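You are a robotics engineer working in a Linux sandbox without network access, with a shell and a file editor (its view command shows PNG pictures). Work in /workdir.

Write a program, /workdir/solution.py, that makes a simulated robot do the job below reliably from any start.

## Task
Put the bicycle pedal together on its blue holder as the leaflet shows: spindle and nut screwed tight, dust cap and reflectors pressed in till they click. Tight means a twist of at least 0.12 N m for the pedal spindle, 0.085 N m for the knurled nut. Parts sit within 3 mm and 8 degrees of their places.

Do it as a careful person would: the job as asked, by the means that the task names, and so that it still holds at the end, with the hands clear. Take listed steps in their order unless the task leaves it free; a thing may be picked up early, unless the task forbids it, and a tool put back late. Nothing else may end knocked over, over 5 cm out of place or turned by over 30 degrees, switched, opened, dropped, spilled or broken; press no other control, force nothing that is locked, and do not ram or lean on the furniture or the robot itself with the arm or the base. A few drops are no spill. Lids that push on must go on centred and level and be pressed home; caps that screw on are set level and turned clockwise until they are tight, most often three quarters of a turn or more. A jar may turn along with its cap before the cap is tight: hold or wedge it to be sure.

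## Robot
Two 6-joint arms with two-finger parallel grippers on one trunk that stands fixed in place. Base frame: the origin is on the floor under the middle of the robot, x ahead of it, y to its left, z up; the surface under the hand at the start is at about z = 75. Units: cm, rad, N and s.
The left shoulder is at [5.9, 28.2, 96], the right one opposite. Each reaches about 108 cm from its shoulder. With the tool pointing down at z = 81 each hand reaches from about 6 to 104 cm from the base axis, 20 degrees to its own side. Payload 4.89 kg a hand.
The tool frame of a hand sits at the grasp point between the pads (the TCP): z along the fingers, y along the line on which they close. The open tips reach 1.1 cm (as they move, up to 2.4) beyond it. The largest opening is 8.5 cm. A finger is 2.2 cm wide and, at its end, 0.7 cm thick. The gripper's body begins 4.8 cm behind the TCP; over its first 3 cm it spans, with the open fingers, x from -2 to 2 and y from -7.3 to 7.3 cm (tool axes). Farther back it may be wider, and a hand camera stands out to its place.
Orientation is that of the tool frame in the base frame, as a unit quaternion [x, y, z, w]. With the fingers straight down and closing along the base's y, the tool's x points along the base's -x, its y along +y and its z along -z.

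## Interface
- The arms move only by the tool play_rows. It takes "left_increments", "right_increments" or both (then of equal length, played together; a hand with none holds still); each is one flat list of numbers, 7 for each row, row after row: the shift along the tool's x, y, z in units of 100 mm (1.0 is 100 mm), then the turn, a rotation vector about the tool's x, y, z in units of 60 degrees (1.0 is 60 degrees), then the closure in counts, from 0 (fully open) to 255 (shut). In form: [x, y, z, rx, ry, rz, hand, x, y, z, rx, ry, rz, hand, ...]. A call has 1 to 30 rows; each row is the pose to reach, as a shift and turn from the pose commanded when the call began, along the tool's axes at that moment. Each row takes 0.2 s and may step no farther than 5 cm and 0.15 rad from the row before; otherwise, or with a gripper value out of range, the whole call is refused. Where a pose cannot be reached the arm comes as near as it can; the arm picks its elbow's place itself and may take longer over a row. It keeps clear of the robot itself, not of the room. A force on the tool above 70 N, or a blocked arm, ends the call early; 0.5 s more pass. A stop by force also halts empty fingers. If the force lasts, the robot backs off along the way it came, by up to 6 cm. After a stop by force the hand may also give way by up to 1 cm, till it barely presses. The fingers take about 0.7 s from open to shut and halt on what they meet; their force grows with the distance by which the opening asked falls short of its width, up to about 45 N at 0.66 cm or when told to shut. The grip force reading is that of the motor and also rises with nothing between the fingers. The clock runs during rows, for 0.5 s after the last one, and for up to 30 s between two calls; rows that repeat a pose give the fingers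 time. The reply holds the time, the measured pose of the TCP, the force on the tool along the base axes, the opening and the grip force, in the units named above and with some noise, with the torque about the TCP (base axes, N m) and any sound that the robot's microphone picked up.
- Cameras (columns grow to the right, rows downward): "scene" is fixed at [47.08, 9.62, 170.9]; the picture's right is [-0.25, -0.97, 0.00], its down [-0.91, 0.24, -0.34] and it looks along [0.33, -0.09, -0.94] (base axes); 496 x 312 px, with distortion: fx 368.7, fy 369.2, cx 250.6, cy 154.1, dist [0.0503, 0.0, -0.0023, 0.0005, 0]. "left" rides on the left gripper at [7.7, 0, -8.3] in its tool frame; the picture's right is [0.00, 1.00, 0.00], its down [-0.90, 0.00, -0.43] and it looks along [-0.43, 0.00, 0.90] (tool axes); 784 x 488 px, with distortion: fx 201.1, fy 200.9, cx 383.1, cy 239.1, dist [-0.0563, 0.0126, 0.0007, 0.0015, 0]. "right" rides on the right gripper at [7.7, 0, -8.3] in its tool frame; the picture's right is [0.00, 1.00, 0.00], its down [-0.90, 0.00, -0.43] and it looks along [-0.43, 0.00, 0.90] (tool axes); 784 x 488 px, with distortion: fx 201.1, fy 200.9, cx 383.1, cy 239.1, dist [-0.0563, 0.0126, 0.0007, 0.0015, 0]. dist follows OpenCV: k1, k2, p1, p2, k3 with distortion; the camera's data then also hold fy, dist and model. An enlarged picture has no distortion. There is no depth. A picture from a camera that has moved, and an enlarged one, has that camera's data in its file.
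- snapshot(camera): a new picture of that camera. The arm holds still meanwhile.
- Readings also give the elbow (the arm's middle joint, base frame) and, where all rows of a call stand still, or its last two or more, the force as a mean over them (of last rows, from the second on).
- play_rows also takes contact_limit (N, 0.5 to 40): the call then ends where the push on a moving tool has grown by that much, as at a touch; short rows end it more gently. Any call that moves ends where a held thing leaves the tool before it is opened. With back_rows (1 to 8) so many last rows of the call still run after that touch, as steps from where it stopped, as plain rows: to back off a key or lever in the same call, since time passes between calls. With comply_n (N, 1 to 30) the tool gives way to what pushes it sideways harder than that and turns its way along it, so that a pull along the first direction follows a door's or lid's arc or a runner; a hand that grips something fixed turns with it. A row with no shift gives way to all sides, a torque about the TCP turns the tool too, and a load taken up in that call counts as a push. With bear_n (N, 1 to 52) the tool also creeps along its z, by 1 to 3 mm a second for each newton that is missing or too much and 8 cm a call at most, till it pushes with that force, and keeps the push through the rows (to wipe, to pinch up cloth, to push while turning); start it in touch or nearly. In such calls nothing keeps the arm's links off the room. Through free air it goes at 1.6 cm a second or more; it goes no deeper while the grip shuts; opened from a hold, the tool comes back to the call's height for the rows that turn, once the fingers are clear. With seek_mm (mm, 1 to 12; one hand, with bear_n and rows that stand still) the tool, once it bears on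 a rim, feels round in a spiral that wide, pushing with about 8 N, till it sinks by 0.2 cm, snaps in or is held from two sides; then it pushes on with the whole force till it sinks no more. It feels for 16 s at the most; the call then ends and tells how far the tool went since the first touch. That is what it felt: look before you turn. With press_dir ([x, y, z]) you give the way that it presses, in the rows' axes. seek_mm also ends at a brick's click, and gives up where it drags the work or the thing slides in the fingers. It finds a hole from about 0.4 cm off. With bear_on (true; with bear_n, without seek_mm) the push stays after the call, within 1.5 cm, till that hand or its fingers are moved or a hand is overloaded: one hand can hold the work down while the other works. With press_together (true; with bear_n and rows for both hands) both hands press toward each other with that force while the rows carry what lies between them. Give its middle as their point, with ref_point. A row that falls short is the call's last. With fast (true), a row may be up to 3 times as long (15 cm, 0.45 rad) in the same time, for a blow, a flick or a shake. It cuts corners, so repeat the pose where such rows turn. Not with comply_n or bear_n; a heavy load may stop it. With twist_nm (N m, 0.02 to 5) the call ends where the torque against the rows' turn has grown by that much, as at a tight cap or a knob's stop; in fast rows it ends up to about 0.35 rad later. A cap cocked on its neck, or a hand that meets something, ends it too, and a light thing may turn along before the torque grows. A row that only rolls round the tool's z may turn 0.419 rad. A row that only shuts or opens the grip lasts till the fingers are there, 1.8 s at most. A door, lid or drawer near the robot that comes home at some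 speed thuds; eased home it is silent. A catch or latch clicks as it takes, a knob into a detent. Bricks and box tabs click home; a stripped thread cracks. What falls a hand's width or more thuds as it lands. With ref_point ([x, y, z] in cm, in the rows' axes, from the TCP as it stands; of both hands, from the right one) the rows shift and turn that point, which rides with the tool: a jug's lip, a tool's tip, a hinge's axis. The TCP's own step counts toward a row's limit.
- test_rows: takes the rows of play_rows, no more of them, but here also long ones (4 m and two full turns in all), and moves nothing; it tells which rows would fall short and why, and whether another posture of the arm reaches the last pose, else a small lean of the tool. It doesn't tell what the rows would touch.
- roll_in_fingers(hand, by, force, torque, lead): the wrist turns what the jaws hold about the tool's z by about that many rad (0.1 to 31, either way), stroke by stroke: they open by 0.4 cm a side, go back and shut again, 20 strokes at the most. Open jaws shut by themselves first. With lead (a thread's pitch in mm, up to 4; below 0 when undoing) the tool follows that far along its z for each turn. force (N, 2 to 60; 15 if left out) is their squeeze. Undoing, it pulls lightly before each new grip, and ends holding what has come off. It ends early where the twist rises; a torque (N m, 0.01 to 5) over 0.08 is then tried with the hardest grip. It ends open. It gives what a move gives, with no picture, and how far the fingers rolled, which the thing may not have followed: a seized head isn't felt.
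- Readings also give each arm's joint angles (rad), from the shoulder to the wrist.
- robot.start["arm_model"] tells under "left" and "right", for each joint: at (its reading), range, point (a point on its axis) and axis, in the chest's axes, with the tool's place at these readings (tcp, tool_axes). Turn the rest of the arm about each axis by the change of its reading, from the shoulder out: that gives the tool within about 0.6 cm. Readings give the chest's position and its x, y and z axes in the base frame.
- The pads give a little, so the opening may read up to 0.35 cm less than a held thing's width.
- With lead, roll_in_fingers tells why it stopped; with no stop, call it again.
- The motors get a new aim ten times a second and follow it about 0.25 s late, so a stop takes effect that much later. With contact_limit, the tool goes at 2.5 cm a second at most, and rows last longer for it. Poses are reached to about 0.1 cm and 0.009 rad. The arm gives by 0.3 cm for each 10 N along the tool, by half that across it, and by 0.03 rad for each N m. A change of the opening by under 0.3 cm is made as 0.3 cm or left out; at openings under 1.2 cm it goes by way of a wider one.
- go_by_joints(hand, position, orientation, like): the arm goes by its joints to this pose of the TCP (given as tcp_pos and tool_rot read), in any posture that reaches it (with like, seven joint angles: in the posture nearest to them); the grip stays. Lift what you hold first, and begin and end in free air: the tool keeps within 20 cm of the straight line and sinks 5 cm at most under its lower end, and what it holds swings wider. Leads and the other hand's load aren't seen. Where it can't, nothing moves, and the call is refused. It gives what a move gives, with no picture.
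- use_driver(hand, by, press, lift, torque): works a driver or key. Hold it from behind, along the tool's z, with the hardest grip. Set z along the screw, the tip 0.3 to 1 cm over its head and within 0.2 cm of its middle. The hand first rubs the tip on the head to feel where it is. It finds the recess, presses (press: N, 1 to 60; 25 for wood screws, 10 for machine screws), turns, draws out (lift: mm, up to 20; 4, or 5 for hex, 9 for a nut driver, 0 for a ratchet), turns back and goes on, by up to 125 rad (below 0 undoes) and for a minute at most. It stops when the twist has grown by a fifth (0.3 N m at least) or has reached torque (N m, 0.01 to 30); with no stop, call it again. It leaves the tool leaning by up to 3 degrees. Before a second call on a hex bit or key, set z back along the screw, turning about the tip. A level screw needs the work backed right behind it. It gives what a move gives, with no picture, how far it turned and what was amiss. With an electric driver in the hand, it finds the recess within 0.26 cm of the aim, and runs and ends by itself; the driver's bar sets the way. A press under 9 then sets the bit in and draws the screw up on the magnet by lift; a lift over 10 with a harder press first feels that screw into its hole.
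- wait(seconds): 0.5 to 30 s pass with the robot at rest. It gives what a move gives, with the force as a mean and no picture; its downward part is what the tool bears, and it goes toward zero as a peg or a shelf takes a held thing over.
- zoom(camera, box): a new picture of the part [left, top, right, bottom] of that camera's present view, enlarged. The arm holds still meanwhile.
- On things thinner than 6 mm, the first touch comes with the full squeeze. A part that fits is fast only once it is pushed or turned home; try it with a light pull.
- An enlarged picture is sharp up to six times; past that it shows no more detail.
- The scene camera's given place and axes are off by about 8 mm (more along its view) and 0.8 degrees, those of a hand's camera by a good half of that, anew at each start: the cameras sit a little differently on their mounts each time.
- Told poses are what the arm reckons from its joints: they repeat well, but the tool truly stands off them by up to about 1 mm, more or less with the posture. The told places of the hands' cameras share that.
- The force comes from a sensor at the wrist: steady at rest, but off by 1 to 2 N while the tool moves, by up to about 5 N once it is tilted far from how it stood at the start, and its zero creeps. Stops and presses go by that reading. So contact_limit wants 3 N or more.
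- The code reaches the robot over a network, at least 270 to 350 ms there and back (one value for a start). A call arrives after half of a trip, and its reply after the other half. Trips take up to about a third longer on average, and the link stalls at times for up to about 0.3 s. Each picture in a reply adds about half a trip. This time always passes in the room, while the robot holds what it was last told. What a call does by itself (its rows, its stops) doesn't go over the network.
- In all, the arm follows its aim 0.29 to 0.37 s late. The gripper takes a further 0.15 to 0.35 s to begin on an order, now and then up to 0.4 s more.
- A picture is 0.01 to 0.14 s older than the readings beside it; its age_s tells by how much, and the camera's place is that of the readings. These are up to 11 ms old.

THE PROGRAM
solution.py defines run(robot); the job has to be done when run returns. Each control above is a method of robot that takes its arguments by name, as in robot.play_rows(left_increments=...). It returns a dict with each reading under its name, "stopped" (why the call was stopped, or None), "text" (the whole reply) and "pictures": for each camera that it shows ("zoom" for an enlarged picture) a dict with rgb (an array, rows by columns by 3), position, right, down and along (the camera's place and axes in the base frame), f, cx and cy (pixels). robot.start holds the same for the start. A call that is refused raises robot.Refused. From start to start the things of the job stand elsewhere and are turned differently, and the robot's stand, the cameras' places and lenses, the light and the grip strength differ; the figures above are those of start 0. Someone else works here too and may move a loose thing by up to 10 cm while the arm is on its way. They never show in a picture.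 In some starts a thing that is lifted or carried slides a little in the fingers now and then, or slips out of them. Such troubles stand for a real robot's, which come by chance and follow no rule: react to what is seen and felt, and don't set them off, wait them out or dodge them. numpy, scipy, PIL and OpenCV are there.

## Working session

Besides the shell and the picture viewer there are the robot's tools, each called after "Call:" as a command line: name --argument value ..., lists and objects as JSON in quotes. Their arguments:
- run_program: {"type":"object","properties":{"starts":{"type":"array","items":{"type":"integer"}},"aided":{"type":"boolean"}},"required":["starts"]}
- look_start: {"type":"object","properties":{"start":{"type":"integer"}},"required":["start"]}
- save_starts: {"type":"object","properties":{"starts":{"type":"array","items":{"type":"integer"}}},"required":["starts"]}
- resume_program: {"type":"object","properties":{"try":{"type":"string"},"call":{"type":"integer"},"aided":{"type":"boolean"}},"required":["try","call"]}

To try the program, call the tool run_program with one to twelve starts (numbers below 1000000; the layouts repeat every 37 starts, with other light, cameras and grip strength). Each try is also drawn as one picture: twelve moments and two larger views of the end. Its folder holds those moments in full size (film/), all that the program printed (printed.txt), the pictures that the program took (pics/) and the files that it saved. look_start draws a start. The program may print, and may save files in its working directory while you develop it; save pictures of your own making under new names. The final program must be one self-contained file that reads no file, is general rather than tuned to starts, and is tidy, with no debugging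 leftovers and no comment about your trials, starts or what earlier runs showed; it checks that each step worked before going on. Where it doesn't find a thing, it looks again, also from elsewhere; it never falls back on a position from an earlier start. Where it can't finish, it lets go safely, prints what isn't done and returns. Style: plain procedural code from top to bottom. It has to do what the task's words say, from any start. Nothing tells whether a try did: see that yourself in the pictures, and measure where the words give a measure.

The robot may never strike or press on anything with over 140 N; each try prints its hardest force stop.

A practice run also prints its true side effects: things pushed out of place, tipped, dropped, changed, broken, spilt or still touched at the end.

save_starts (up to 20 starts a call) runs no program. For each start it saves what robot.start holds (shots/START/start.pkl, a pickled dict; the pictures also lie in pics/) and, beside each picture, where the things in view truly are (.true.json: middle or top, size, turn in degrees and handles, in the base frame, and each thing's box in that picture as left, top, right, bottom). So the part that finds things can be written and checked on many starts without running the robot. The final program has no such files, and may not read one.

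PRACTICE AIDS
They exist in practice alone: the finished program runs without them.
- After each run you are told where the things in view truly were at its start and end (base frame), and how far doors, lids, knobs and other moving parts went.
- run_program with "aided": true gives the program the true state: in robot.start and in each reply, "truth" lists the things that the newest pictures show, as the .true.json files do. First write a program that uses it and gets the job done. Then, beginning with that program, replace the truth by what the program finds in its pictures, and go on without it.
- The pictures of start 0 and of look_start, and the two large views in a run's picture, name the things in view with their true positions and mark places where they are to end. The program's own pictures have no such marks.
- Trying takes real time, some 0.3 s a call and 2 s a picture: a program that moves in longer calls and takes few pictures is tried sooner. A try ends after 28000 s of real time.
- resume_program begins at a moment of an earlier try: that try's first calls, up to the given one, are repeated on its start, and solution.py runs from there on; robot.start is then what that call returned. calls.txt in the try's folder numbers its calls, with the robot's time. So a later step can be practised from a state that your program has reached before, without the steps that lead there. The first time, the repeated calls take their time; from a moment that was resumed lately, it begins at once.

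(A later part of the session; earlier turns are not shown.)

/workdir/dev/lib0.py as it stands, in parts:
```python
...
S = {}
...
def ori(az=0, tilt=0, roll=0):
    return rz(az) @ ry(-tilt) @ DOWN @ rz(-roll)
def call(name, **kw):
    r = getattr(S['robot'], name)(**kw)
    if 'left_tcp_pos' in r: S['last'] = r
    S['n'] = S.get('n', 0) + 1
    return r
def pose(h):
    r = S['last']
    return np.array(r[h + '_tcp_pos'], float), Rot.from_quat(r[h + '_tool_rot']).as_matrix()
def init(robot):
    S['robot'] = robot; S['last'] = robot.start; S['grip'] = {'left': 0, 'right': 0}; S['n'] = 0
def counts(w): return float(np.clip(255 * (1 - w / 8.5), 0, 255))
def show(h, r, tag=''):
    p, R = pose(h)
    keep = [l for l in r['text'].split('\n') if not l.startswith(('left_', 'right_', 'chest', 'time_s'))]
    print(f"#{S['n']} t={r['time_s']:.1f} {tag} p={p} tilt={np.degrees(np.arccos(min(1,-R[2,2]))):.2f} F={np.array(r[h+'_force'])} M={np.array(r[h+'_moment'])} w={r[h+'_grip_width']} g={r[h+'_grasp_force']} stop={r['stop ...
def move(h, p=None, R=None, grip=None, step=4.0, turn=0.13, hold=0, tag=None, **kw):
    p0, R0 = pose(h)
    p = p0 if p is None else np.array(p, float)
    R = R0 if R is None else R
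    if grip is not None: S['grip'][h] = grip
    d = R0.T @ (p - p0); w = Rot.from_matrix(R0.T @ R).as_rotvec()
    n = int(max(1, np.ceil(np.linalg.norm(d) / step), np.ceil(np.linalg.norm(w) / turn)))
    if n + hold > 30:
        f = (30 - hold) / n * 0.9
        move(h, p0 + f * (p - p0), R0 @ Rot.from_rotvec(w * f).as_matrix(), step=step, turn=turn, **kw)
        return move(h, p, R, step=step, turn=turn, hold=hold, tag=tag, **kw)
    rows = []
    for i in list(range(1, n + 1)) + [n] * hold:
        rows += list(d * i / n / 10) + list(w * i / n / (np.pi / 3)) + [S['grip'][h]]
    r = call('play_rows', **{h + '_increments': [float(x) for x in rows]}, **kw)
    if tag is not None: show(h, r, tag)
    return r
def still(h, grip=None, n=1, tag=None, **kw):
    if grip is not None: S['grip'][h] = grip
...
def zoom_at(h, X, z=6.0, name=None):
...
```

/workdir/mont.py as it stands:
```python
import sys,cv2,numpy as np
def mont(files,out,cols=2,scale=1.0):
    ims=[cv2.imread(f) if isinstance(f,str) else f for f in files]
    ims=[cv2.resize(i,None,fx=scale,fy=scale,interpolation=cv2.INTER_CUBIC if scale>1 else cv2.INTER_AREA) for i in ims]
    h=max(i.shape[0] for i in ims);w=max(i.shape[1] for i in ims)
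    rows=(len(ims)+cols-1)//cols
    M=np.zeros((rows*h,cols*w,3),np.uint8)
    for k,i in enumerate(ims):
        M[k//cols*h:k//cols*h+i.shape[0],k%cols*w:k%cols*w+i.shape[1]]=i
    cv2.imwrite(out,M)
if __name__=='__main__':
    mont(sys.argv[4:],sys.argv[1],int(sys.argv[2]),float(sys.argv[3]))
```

View /workdir/pics/m.png

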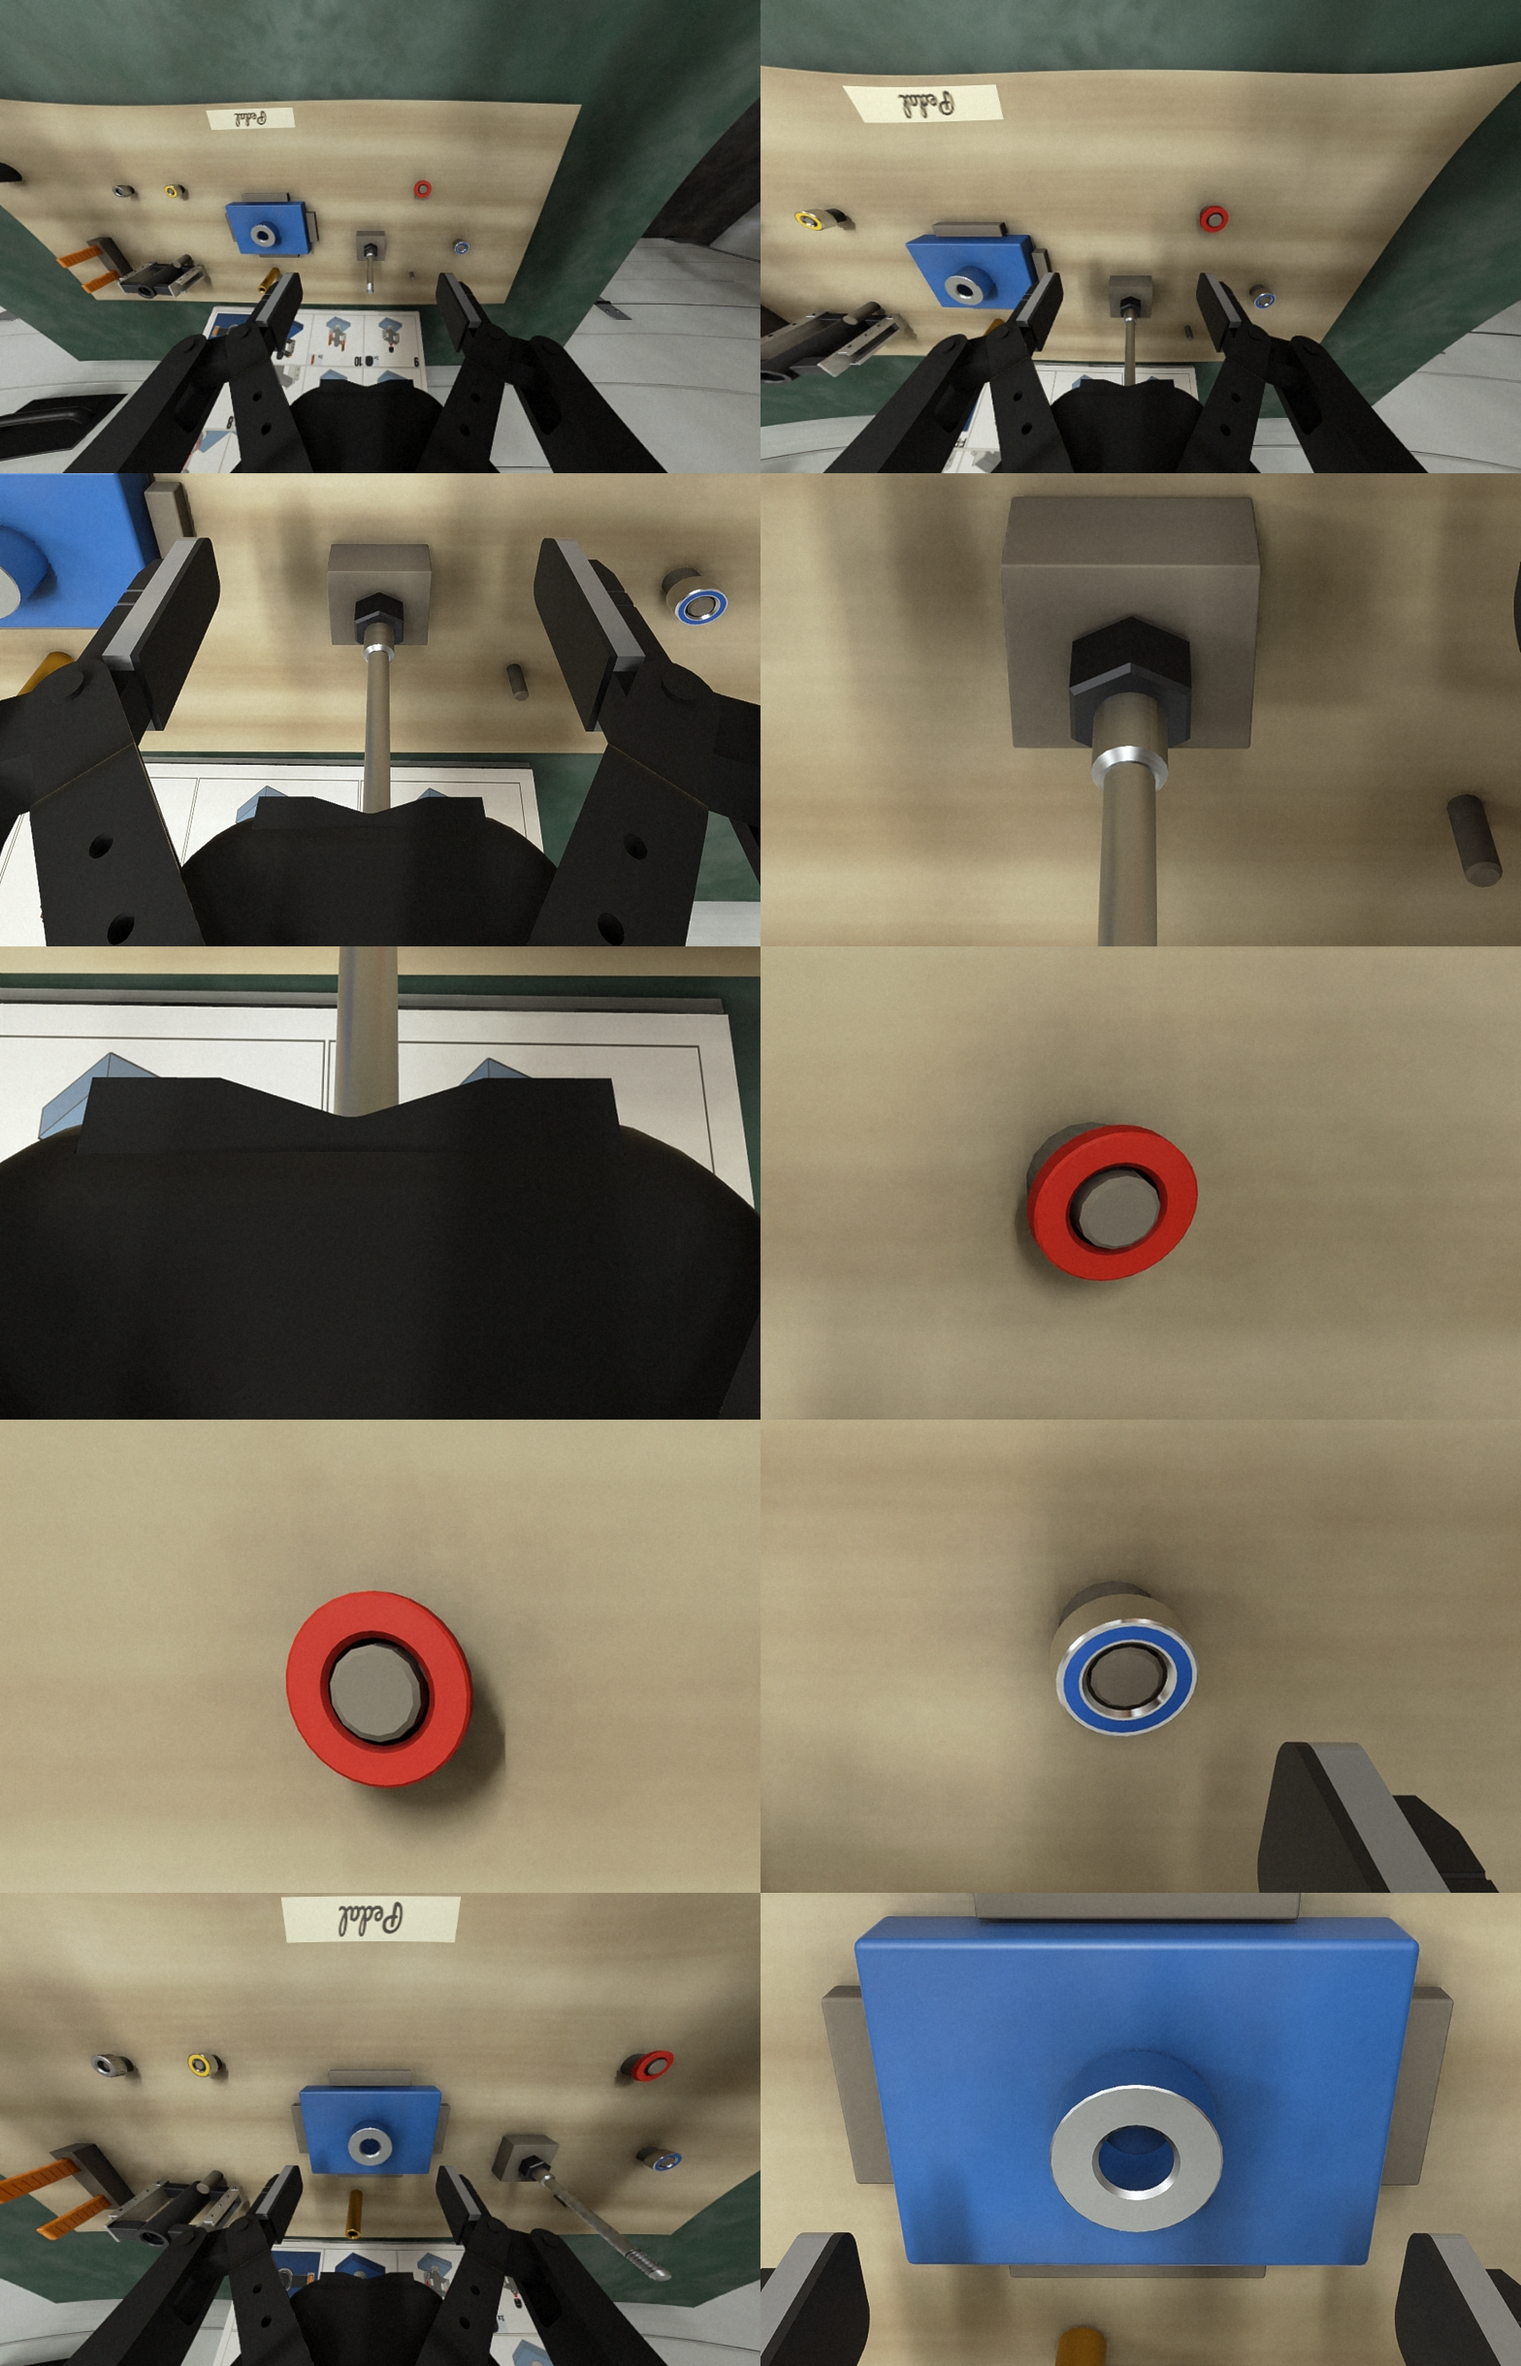

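View /workdir/pics/m2.png

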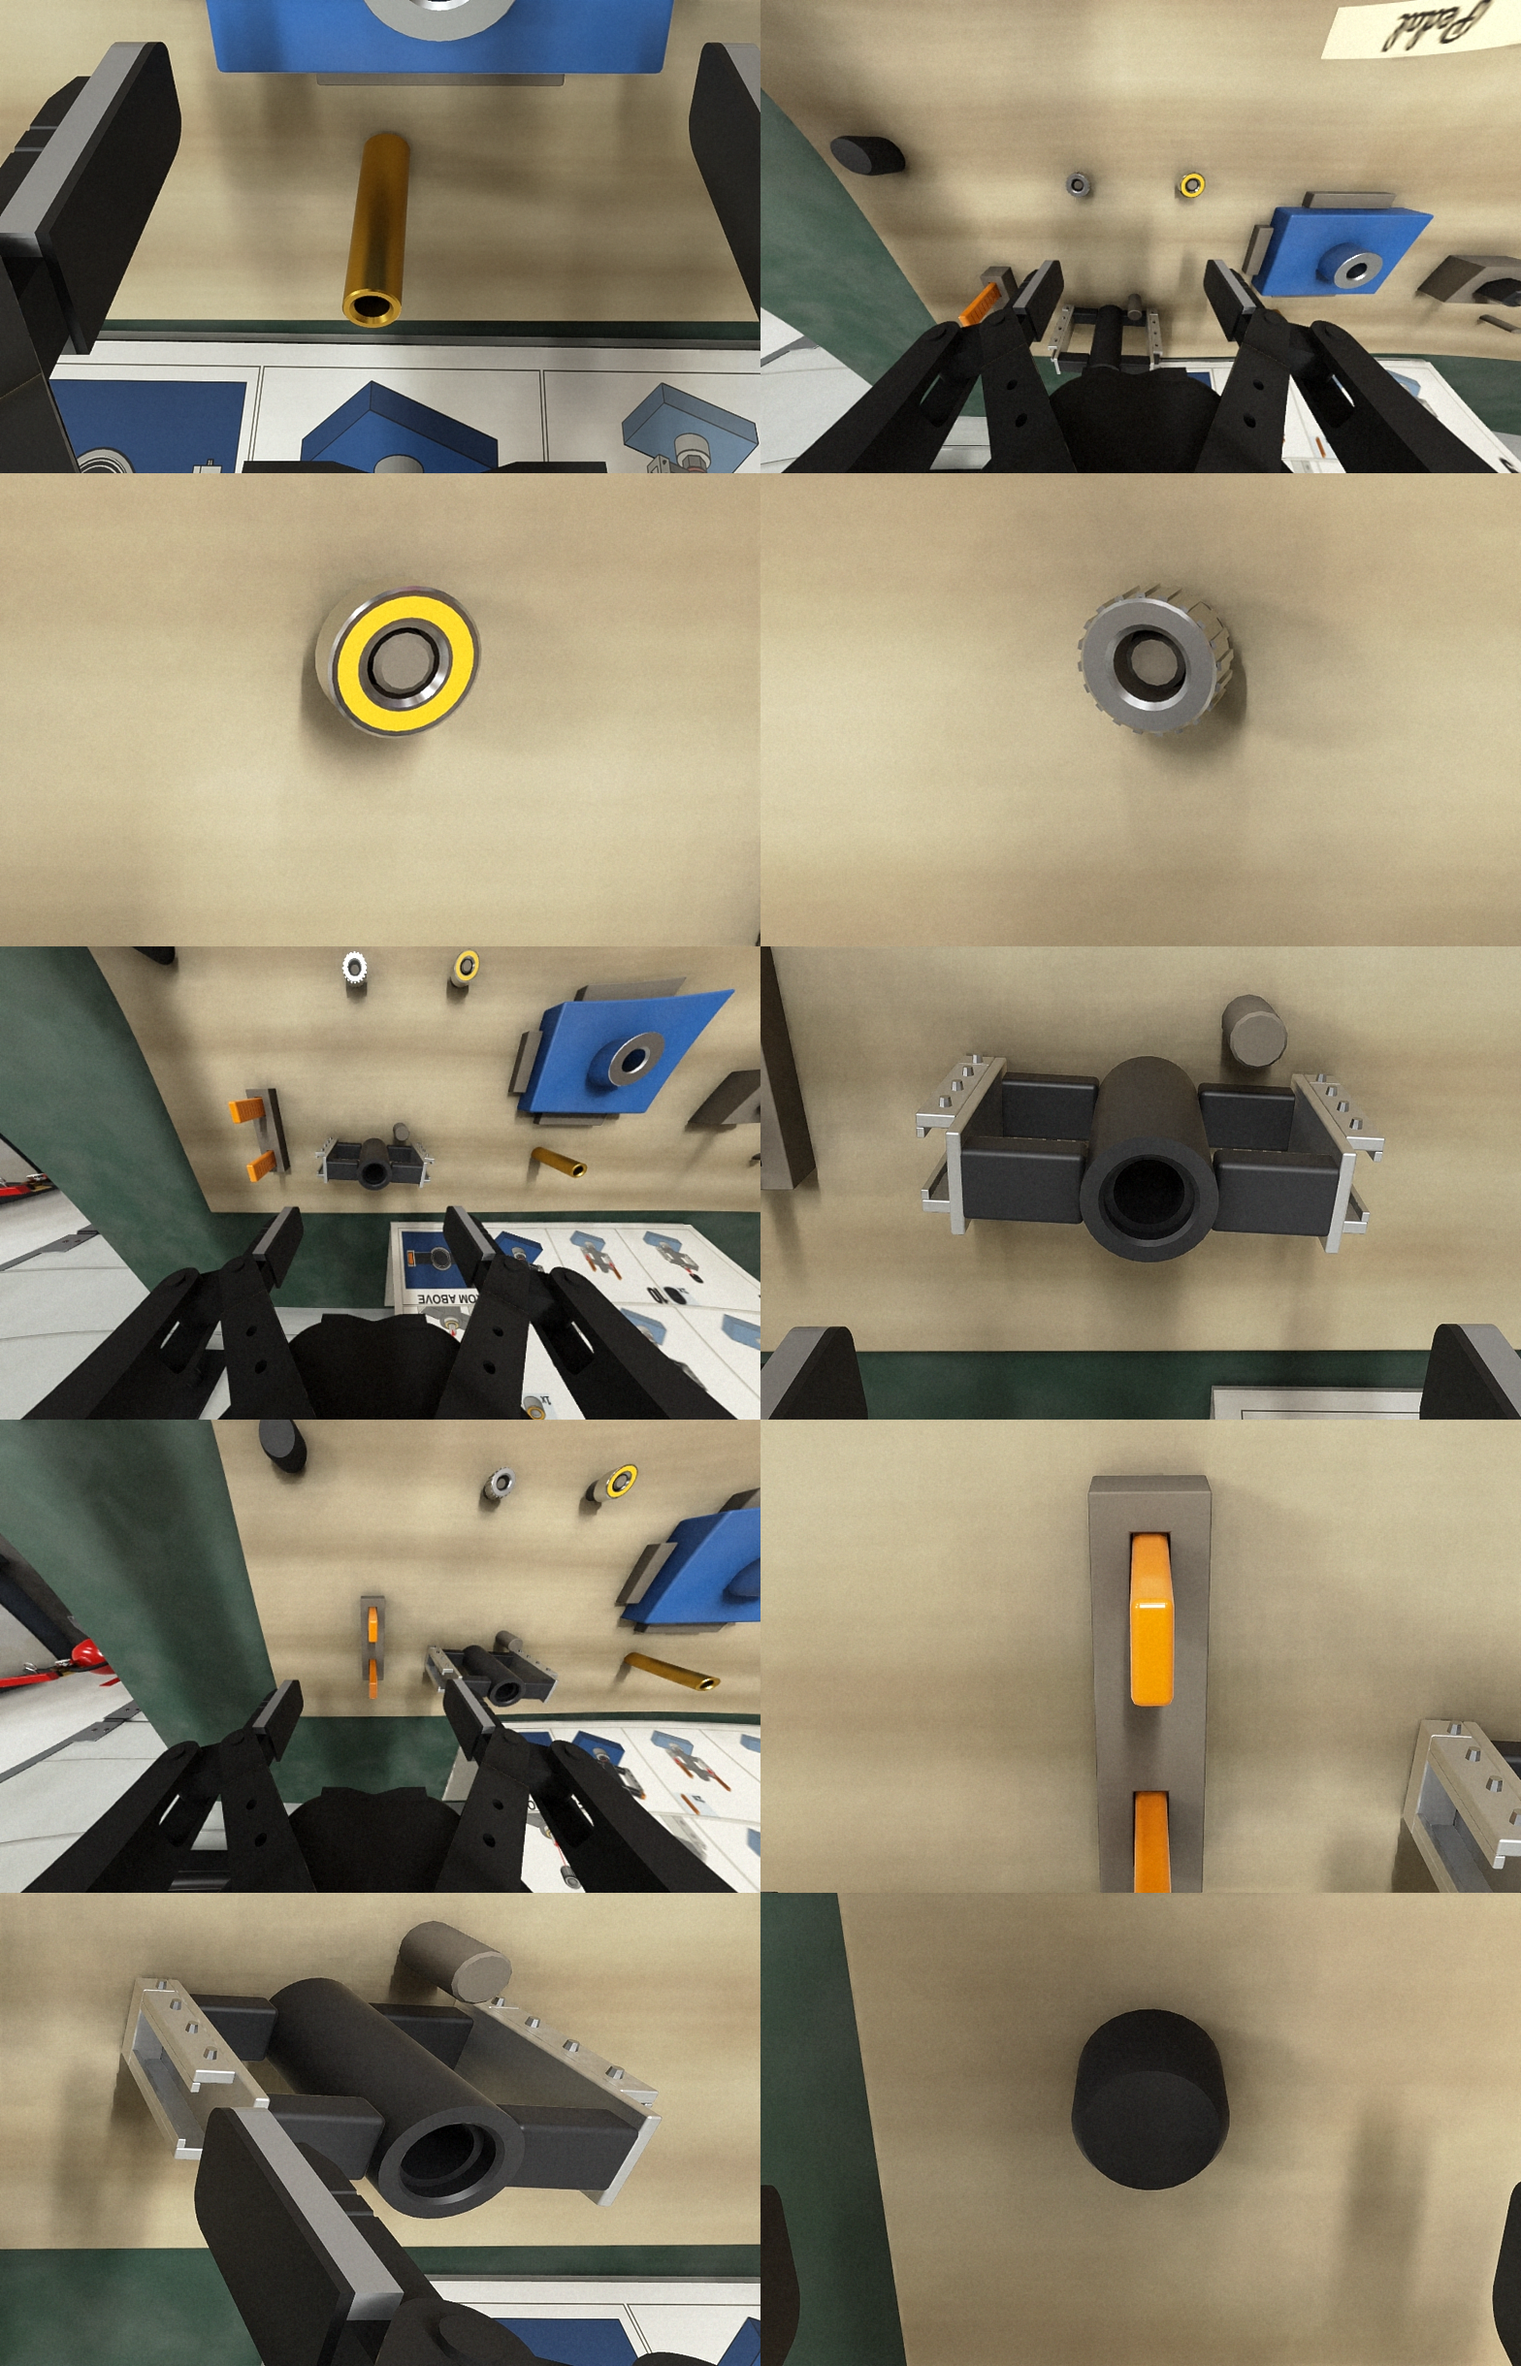

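```bash
cd /workdir/dev; python3 - <<'E'
s=open('lib0.py').read()
s=s.replace("""def init(robot):
    S['robot'] = robot; S['last'] = robot.start; S['grip'] = {'left': 0, 'right': 0}; S['n'] = 0
""","""def init(robot):
    S['robot'] = robot; S['last'] = robot.start; S['n'] = 0
    S['grip'] = {h: (255 if robot.start[h+'_grasp_force']>5 else counts(robot.start[h+'_grip_width'])) for h in ('left','right')}
    S['cmd'] = {h: pose(h) for h in ('left','right')}
def sync(h): S['cmd'][h] = pose(h)
""")
s=s.replace("""    p0, R0 = pose(h)
    p = p0 if p is None""","""    p0, R0 = S['cmd'][h]
    p = p0 if p is None""")
s=s.replace("""    if tag is not None: show(h, r, tag)
    return r
def still""","""    S['cmd'][h] = pose(h) if r['stopped'] else (p, R)
    if tag is not None: show(h, r, tag)
    return r
def still""")
s=s.replace("if not l.startswith(('left_', 'right_', 'chest', 'time_s'))","if not l.startswith(('left_', 'right_', 'chest', 'time_s','left joints','right joints'))")
s=s.replace("tilt={np.degrees(np.arccos(min(1,-R[2,2]))):.2f}","e={p-S['cmd'][h][0]} er={np.degrees(Rot.from_matrix(R@S['cmd'][h][1].T).as_rotvec()).round(1)}")
s+='''
def tr(name):
    r = call('snapshot', camera='scene')
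    print('   truth', [(t['name'], t['centre'], t['yaw'], t['tilt'], t['foot_top_z']) for t in r['truth'] if any(n in t['name'] for n in name.split(','))])
'''
open('lib0.py','w').write(s)
E
cat > e2.py <<'E'
def run(robot):
    init(robot)
    move('right',[80,-14,88],ori(60,20),tag='obs')
    h='left'
    move(h,[87,19,92],ori(0,0),grip=counts(2.6),tag='a')
    move(h,[87,19,86],tag='a')
    still(h,tag='s')
    zoom_at(h,[87,19,83],3,'sp0')
    still(h,255,tag='grip')
    zoom_at(h,[87,19,83],3,'sp1')
    move(h,[87,19,89.8],step=1,tag='lift')
    zoom_at(h,[87,19,83],6,'sp2')
    move(h,[84,4,89.8],tag='over')
    still(h,tag='s')
    zoom_at(h,[84,4,81],6,'sp3')
    zoom_at('right',[84,4,84],2.5,'sp4')
    zoom_at('right',[84,4,81],6,'sp5')
    move(h,[84,4,86],step=0.3,contact_limit=4,tag='down')
    still(h,n=3,tag='s')
    zoom_at('right',[84,4,81],6,'sp6')
    tr('spindle')
    for k in range(6):
        r=call('roll_in_fingers',hand=h,by=6.28,force=20,lead=1.5,torque=0.15)
        show(h,r,'roll')
        if k==0: print(r['text'])
        zoom_at('right',[84,4,81],6)
        tr('spindle')
E
cat lib0.py e2.py > ../solution.py
```

```text
(no output)
```

Call:
run_program --starts '[0]' --aided true

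```text
start 0: the program ran to its end; ended at 221 s after 36 calls; force stops 0; side effects: none; picture: runs/005_start0/film.png
truly, at the start (base frame, cm): seal ring middle [78.0, 26.0, 77.4], turned -90.0 degrees; large bearing middle [87.0, 33.0, 77.4], turned -90.0 degrees; spacer sleeve middle [92.5, 2.4, 78.7], turned -162.0 degrees; pedal body middle [92.3, -15.6, 79.2], turned 86.0 degrees; small bearing middle [78.0, -9.0, 77.4], turned -90.0 degrees; pedal spindle middle [87.0, 19.0, 82.0], turned -90.0 degrees; knurled nut middle [78.0, -17.0, 77.2], turned -90.0 degrees; dust cap middle [75.7, -31.9, 77.2], turned -161.0 degrees; pedal reflector middle [87.5, -26.0, 79.1], turned -90.0 degrees; pedal reflector middle [92.5, -26.0, 79.1], turned -90.0 degrees; pedal holder middle [84.0, 4.0, 78.0], turned -90.0 degrees; pedal project board middle [84.0, 4.0, 76.7], turned -90.0 degrees
truly, at the end (base frame, cm): seal ring middle [78.0, 26.0, 77.4], turned -90.0 degrees; large bearing middle [87.0, 33.0, 77.4], turned -90.0 degrees; spacer sleeve middle [92.5, 2.4, 78.7], turned -162.0 degrees; pedal body middle [92.3, -15.6, 79.2], turned 86.0 degrees; small bearing middle [78.0, -9.0, 77.4], turned -90.0 degrees; pedal spindle middle [84.0, 4.0, 83.9], turned -78.0 degrees; knurled nut middle [78.0, -17.0, 77.2], turned -90.0 degrees; dust cap middle [75.7, -31.9, 77.2], turned -161.0 degrees; pedal reflector middle [87.5, -26.0, 79.1], turned -90.0 degrees; pedal reflector middle [92.5, -26.0, 79.1], turned -90.0 degrees; pedal holder middle [84.0, 4.0, 78.0], turned -90.0 degrees; pedal project board middle [84.0, 4.0, 76.7], turned -90.0 degrees; pedal leaflet middle [112.5, 7.5, 88.3], turned -91.0 degrees
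l spindle', [84.0, 4.0, 84.6], -90.0, 0, [79.4, 89.9])]
#19 t=52.0 roll p=[83.97  4.01 88.43] e=[-0.01 -0.02 -0.15] er=[-0.  -0.3  0.7] F=[ 0.2 -0.1  0.6] M=[ 0.01  0.01 -0.01] w=1.36 g=0.0 stop=None ['fingers rolled: 6.283', 'strokes: 4']
time_s: 52.0
left_tcp_pos: [83.97, 4.01, 88.43]
left_tool_rot: [-0.006, 1.0, 0.0, 0.005]
left_force: [0.2, -0.1, 0.6]
left_mean force: [0.4, -0.23, 0.3]
left_moment: [0.01, 0.01, -0.01]
left_grip_width: 1.36
left_grasp_force: 0.0
left_joint angles: [0.298, 1.037, 0.0, 0.665, 1.712, 1.574, 0.312]
left_elbow: [40.8, 30.59, 117.6]
right_tcp_pos: [79.96, -13.99, 88.0]
right_tool_rot: [-0.492, 0.853, 0.088, 0.152]
right_force: [-0.4, 0.1, 0.1]
right_mean force: [-0.4, 0.1, 0.26]
right_moment: [-0.05, -0.05, 0.0]
right_grip_width: 8.53
right_grasp_force: 0.1
right_joint angles: [0.105, 0.714, 0.0, 1.377, 2.302, 1.288, -0.911]
right_elbow: [33.6, -38.41, 128.1]
chest position: [-0.01, 0.0, 96.0]
chest axes: [[1.0, 0.0, 0.0], [0.0, 1.0, 0.0], [0.0, 0.0, 1.0]]
fingers rolled: 6.283
strokes: 4
   truth [('pedal spindle', [84.0, 4.0, 84.5], -89.0, 0, [79.3, 89.8])]
#22 t=82.7 roll p=[83.91  4.02 88.32] e=[-0.07 -0.01 -0.26] er=[-0.1 -0.7  0.7] F=[ 0.1 -0.4 -0.2] M=[0.06 0.02 0.  ] w=1.36 g=0.1 stop=None ['fingers rolled: 6.283', 'strokes: 4']
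   truth [('pedal spindle', [84.0, 4.0, 84.4], -88.0, 0, [79.1, 89.6])]
#25 t=113.9 roll p=[83.87  4.03 88.17] e=[-0.11  0.   -0.41] er=[-0.1 -1.4  0.8] F=[ 0.3 -0.8  0.7] M=[0.12 0.02 0.  ] w=1.36 g=0.0 stop=None ['fingers rolled: 6.283', 'strokes: 4']
   truth [('pedal spindle', [84.0, 4.0, 84.3], -87.0, 0, [79.0, 89.5])]
#28 t=157.0 roll p=[83.92  4.01 88.05] e=[-0.06 -0.02 -0.53] er=[ 0.  -1.1  0. ] F=[-0.1 -0.8  0.6] M=[ 0.12 -0.02 -0.01] w=1.36 g=0.0 stop=None ['fingers rolled: 6.283', 'strokes: 6']
   truth [('pedal spindle', [84.0, 4.0, 84.1], -131.0, 0, [78.9, 89.4])]
#31 t=187.9 roll p=[83.91  4.01 87.9 ] e=[-0.07 -0.02 -0.68] er=[-0.1 -1.6 -0.2] F=[ 0.2 -0.5  0.3] M=[ 0.08  0.03 -0.01] w=1.36 g=0.2 stop=None ['fingers rolled: 6.283', 'strokes: 4']
   truth [('pedal spindle', [84.0, 4.0, 84.0], -133.0, 0, [78.7, 89.2])]
#34 t=219.4 roll p=[83.97  4.08 87.78] e=[-0.01  0.05 -0.8 ] er=[  0.6   0.7 -98.8] F=[-0.4 -0.4 -0.1] M=[ 0.05 -0.06  0.  ] w=1.36 g=0.1 stop=the twist at the wrist rose to the torque asked for ['fingers rolled: 4.66', 'strokes: 4', 'stopped: the twist at the wrist rose to the torque asked for']
   truth [('pedal spindle', [84.0, 4.0, 83.9], -78.0, 0, [78.6, 89.1])]
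```

```bash
cd /workdir; head -12 runs/005_start0/printed.txt | cut -c1-400; python3 mont.py pics/m.png 3 0.8 $(ls runs/005_start0/pics/*zoom.png | head -7)  $(ls runs/005_start0/pics/*zoom.png | tail -2)
```

```text
#1 t=2.7 obs p=[ 80.   -13.98  87.93] e=[ 0.    0.02 -0.07] er=[0.1 0.1 0.1] F=[-0.8  0.   0.3] M=[-0.04 -0.1  -0.02] w=8.53 g=0.0 stop=None []
#2 t=5.5 a p=[86.99 19.04 92.03] e=[-0.01  0.04  0.03] er=[0. 0. 0.] F=[ 0.4 -0.2  0.1] M=[0.01 0.04 0.01] w=2.6 g=0.0 stop=None []
#3 t=6.9 a p=[86.95 19.05 86.03] e=[-0.05  0.05  0.03] er=[ 0.  -0.1  0. ] F=[-0.2  0.1  1. ] M=[-0.02 -0.04  0.01] w=2.6 g=0.1 stop=None []
#4 t=8.1 s p=[86.95 19.05 86.02] e=[-0.05  0.05  0.02] er=[ 0.  -0.2  0. ] F=[ 0.1 -0.2  0.8] M=[0.02 0.   0.  ] w=2.6 g=0.0 stop=None []
#6 t=10.4 grip p=[86.95 19.05 86.02] e=[-0.05  0.05  0.02] er=[ 0.  -0.2  0. ] F=[ 0.  -0.5  1. ] M=[ 0.01 -0.01  0.01] w=0.8 g=44.6 stop=None []
#8 t=12.8 lift p=[87.02 19.06 89.79] e=[ 0.02  0.06 -0.01] er=[ 0.  -0.2  0. ] F=[ 0.1 -0.6 -1.1] M=[ 0.09  0.   -0.01] w=0.8 g=44.6 stop=None []
#10 t=15.1 over p=[83.99  4.04 89.76] e=[-0.01  0.04 -0.04] er=[ 0.  -0.1  0. ] F=[-0.1  0.3 -0.5] M=[-0.05 -0.01  0.  ] w=0.8 g=45.3 stop=None []
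#11 t=16.3 s p=[83.98  4.04 89.85] e=[-0.02  0.04  0.05] er=[ 0.  -0.2  0. ] F=[-0.1  0.  -0.6] M=[ 0.   -0.02  0.  ] w=0.8 g=44.4 stop=None []
#15 t=20.1 down p=[83.98  4.03 88.58] e=[0. 0. 0.] er=[0. 0. 0.] F=[0.1 0.  0.6] M=[ 0.01 -0.02  0.01] w=0.8 g=45.2 stop=stopped in row 6 (left hand): the force on the tool changed by as much as was asked; the commanded pose now lies on the row's line, as far along as the tool got ["stopped in row 6 (left hand): the force on the tool changed by as much as was asked; the commanded pose now lies on 
#16 t=21.6 s p=[83.98  4.03 88.58] e=[0. 0. 0.] er=[0. 0. 0.] F=[0.1 0.2 0.4] M=[0.   0.03 0.01] w=0.8 g=44.7 stop=None []
   truth [('pedal spindle', [84.0, 4.0, 84.6], -90.0, 0, [79.4, 89.9])]
#19 t=52.0 roll p=[83.97  4.01 88.43] e=[-0.01 -0.02 -0.15] er=[-0.  -0.3  0.7] F=[ 0.2 -0.1  0.6] M=[ 0.01  0.01 -0.01] w=1.36 g=0.0 stop=None ['fingers rolled: 6.283', 'strokes: 4']
```

View /workdir/pics/m.png

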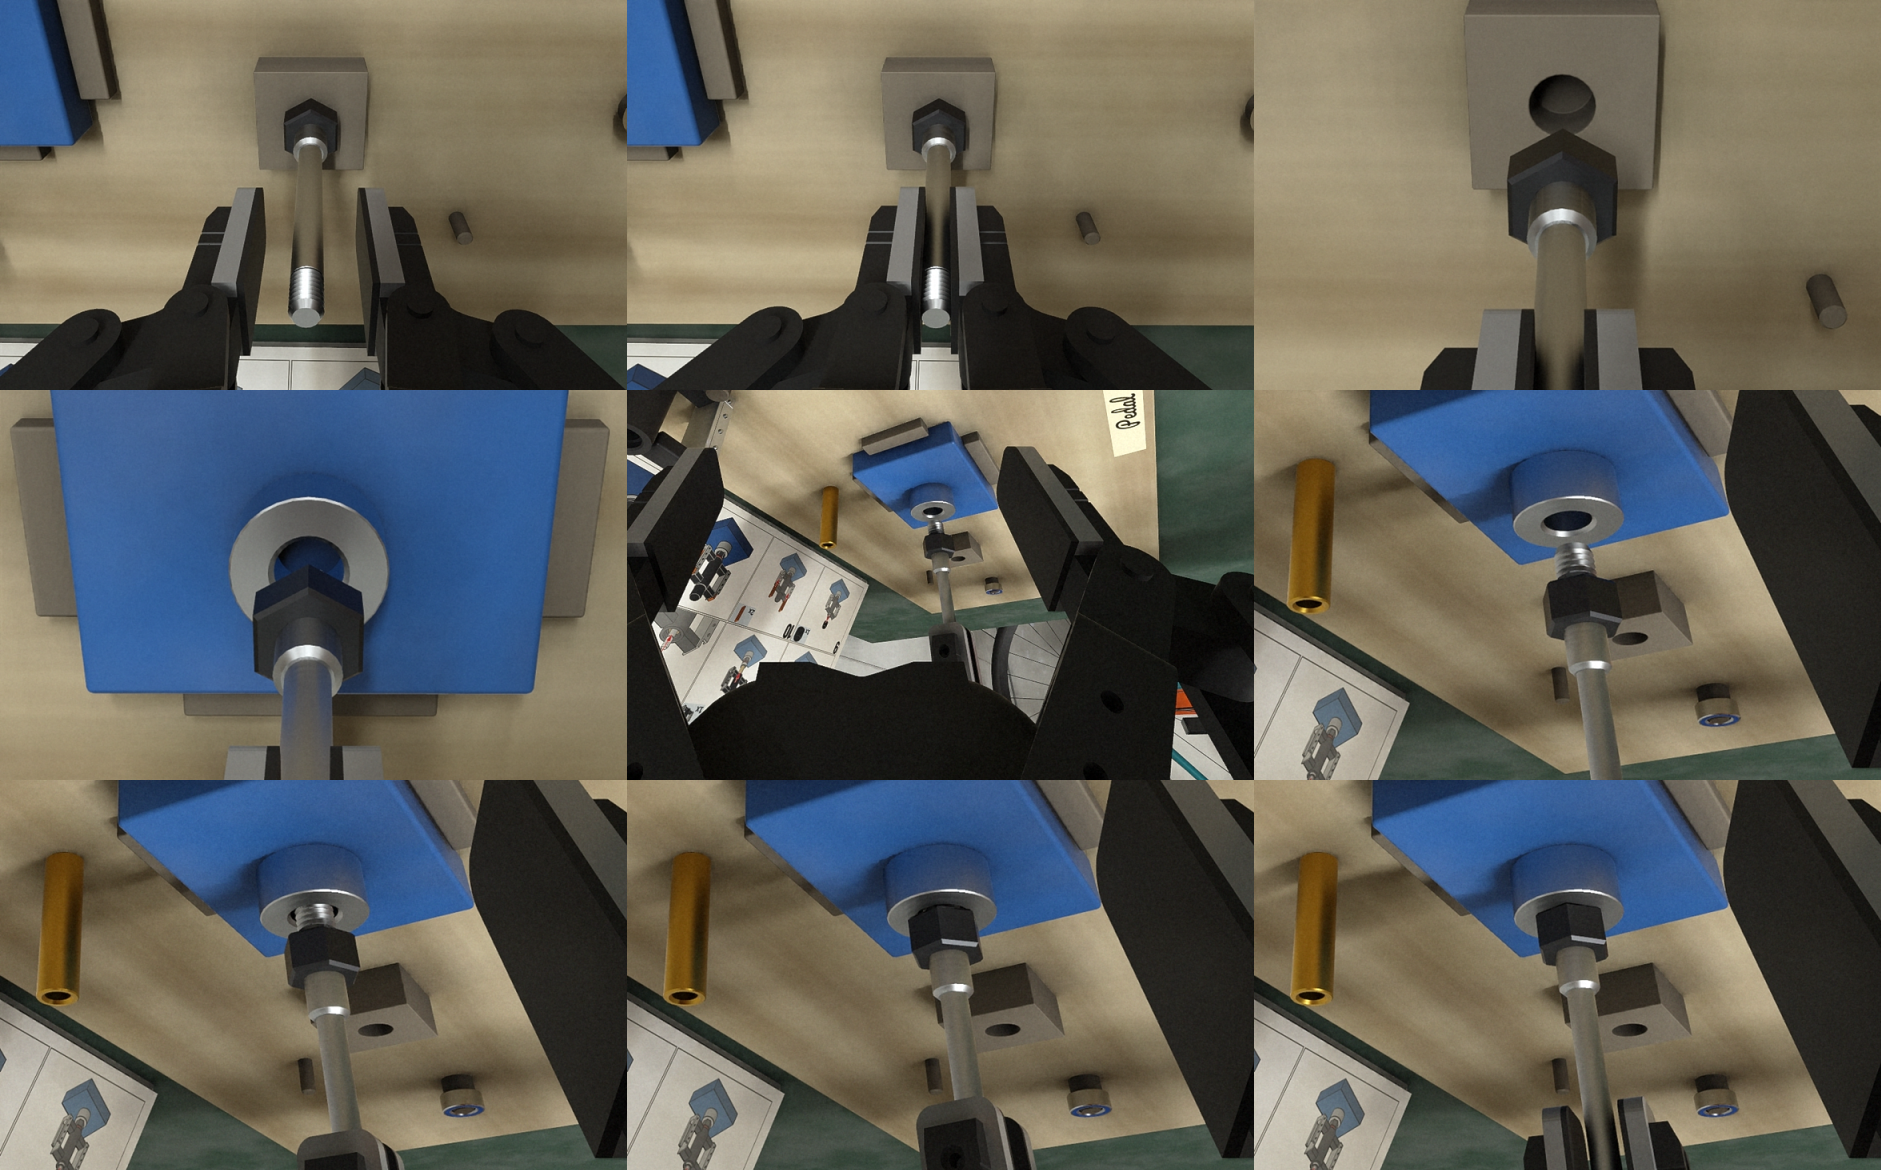

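```bash
cd /workdir/dev; cat > e3.py <<'E'
def run(robot):
    init(robot)
    h='left'
    still(h,counts(2.0),tag='open')
    move(h,[84,4,87.8],ori(60,0),tag='set')
    still(h,255,n=2,tag='grip')
    az=60
    for k in range(10):
        az+=1.5
        move(h,R=ori(az,0),tag='undo %.1f'%az)
    tr('spindle')
    move(h,R=ori(100,0),tag='undo'); az=100
    tr('spindle')
    move(h,R=ori(70,0),tag='do'); az=70
    tr('spindle')
    for k in range(20):
        az-=2
        move(h,R=ori(az,0),tag='do %.1f'%az)
        if k%5==4: tr('spindle')
    move(h,R=ori(0,0),tag='do'); tr('spindle')
    still(h,counts(2.0),tag='open')
    tr('spindle')
E
cat lib0.py e3.py > ../solution.py
```

```text
(no output)
```

Call:
resume_program --try "runs/005_start0" --call 34 --aided true

```text
start 0: the program ran to its end; ended at 277 s after 46 calls; force stops 0; side effects: none; picture: runs/006_start0/film.png
truly, at the start (base frame, cm): seal ring middle [78.0, 26.0, 77.4], turned -90.0 degrees; large bearing middle [87.0, 33.0, 77.4], turned -90.0 degrees; spacer sleeve middle [92.5, 2.4, 78.7], turned -162.0 degrees; pedal body middle [92.3, -15.6, 79.2], turned 86.0 degrees; small bearing middle [78.0, -9.0, 77.4], turned -90.0 degrees; pedal spindle middle [87.0, 19.0, 82.0], turned -90.0 degrees; knurled nut middle [78.0, -17.0, 77.2], turned -90.0 degrees; dust cap middle [75.7, -31.9, 77.2], turned -161.0 degrees; pedal reflector middle [87.5, -26.0, 79.1], turned -90.0 degrees; pedal reflector middle [92.5, -26.0, 79.1], turned -90.0 degrees; pedal holder middle [84.0, 4.0, 78.0], turned -90.0 degrees; pedal project board middle [84.0, 4.0, 76.7], turned -90.0 degrees
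truly, at the end (base frame, cm): seal ring middle [78.0, 26.0, 77.4], turned -90.0 degrees; large bearing middle [87.0, 33.0, 77.4], turned -90.0 degrees; spacer sleeve middle [92.5, 2.4, 78.7], turned -162.0 degrees; pedal body middle [92.3, -15.6, 79.2], turned 86.0 degrees; small bearing middle [78.0, -9.0, 77.4], turned -90.0 degrees; pedal spindle middle [84.0, 4.0, 83.9], turned -79.0 degrees; knurled nut middle [78.0, -17.0, 77.2], turned -90.0 degrees; dust cap middle [75.7, -31.9, 77.2], turned -161.0 degrees; pedal reflector middle [87.5, -26.0, 79.1], turned -90.0 degrees; pedal reflector middle [92.5, -26.0, 79.1], turned -90.0 degrees; pedal holder middle [84.0, 4.0, 78.0], turned -90.0 degrees; pedal project board middle [84.0, 4.0, 76.7], turned -90.0 degrees; pedal leaflet middle [112.5, 7.5, 88.3], turned -91.0 degrees
 e=[-0.07 -0.01  0.01] er=[0.1 0.1 0.6] F=[ 0.6 -0.3  0.3] M=[0.04 0.09 0.13] w=0.8 g=44.2 stop=None []
#28 t=257.7 do 52.0 p=[83.93  3.99 87.81] e=[-0.07 -0.01  0.01] er=[0.1 0.1 0.6] F=[ 0.3 -0.4  0.3] M=[0.06 0.03 0.15] w=0.8 g=44.7 stop=None []
#29 t=258.9 do 50.0 p=[83.93  4.   87.81] e=[-0.07  0.    0.01] er=[0.1 0.  0.3] F=[ 0.4 -0.1  0. ] M=[0.   0.06 0.16] w=0.8 g=44.7 stop=None []
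   truth [('pedal spindle', [84.0, 4.0, 83.9], -79.0, 0, [78.6, 89.1])]
#31 t=260.7 do 48.0 p=[83.93  4.   87.81] e=[-0.07  0.    0.01] er=[0.1 0.  0.4] F=[ 0.5 -0.2 -0.1] M=[0.03 0.06 0.15] w=0.8 g=44.6 stop=None []
#32 t=261.9 do 46.0 p=[83.93  4.   87.81] e=[-0.07  0.    0.01] er=[ 0.2 -0.1  0.7] F=[ 0.6 -0.8  0.3] M=[0.11 0.06 0.13] w=0.8 g=44.7 stop=None []
#33 t=263.1 do 44.0 p=[83.93  4.   87.81] e=[-0.07  0.    0.01] er=[0.1 0.  0.7] F=[-0.1 -0.7  0. ] M=[ 0.08 -0.01  0.12] w=0.8 g=44.6 stop=None []
#34 t=264.3 do 42.0 p=[83.93  4.   87.81] e=[-0.07  0.    0.01] er=[ 0.1 -0.1  0.6] F=[ 0.1 -0.5  0.5] M=[0.07 0.01 0.12] w=0.8 g=44.9 stop=None []
#35 t=265.5 do 40.0 p=[83.93  4.   87.81] e=[-0.07  0.    0.01] er=[ 0.1 -0.1  0.5] F=[ 0.  -0.5  0.3] M=[ 0.06 -0.01  0.1 ] w=0.8 g=45.0 stop=None []
   truth [('pedal spindle', [84.0, 4.0, 83.9], -79.0, 0, [78.6, 89.1])]
#37 t=267.2 do 38.0 p=[83.93  4.   87.81] e=[-0.07  0.    0.01] er=[0.1 0.  0.2] F=[ 0.1 -0.1  0.7] M=[0.02 0.02 0.07] w=0.8 g=44.7 stop=None []
#38 t=268.4 do 36.0 p=[83.93  4.   87.81] e=[-0.07  0.    0.01] er=[0.1 0.  0.3] F=[ 0.2 -0.1  0.5] M=[0.01 0.03 0.08] w=0.8 g=44.5 stop=None []
#39 t=269.7 do 34.0 p=[83.93  4.   87.81] e=[-0.07  0.    0.01] er=[0.1 0.  0.2] F=[ 0.2 -0.6  0.2] M=[0.09 0.01 0.06] w=0.8 g=45.2 stop=None []
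#40 t=270.9 do 32.0 p=[83.93  4.   87.81] e=[-0.07  0.    0.01] er=[0.1 0.  0.2] F=[ 0.4 -0.8  0.5] M=[0.12 0.06 0.04] w=0.8 g=44.4 stop=None []
#41 t=272.1 do 30.0 p=[83.93  4.01 87.81] e=[-0.07  0.01  0.01] er=[0.1 0.  0.3] F=[ 0.3 -0.4  0.3] M=[0.08 0.06 0.05] w=0.76 g=44.7 stop=None []
   truth [('pedal spindle', [84.0, 4.0, 83.9], -79.0, 0, [78.6, 89.1])]
#43 t=274.6 do p=[84.02  4.02 87.81] e=[0.02 0.02 0.01] er=[0.1 0.  0.1] F=[1.2 2.4 0.7] M=[0.04 0.04 0.05] w=0.76 g=44.7 stop=None []
   truth [('pedal spindle', [84.0, 4.0, 83.9], -79.0, 0, [78.6, 89.1])]
#45 t=276.8 open p=[84.    3.99 87.81] e=[ 0.   -0.01  0.01] er=[0.1 0.  0.1] F=[ 0.2 -0.1  0.1] M=[ 0.01  0.03 -0.01] w=1.96 g=0.1 stop=None []
   truth [('pedal spindle', [84.0, 4.0, 83.9], -79.0, 0, [78.6, 89.1])]
```

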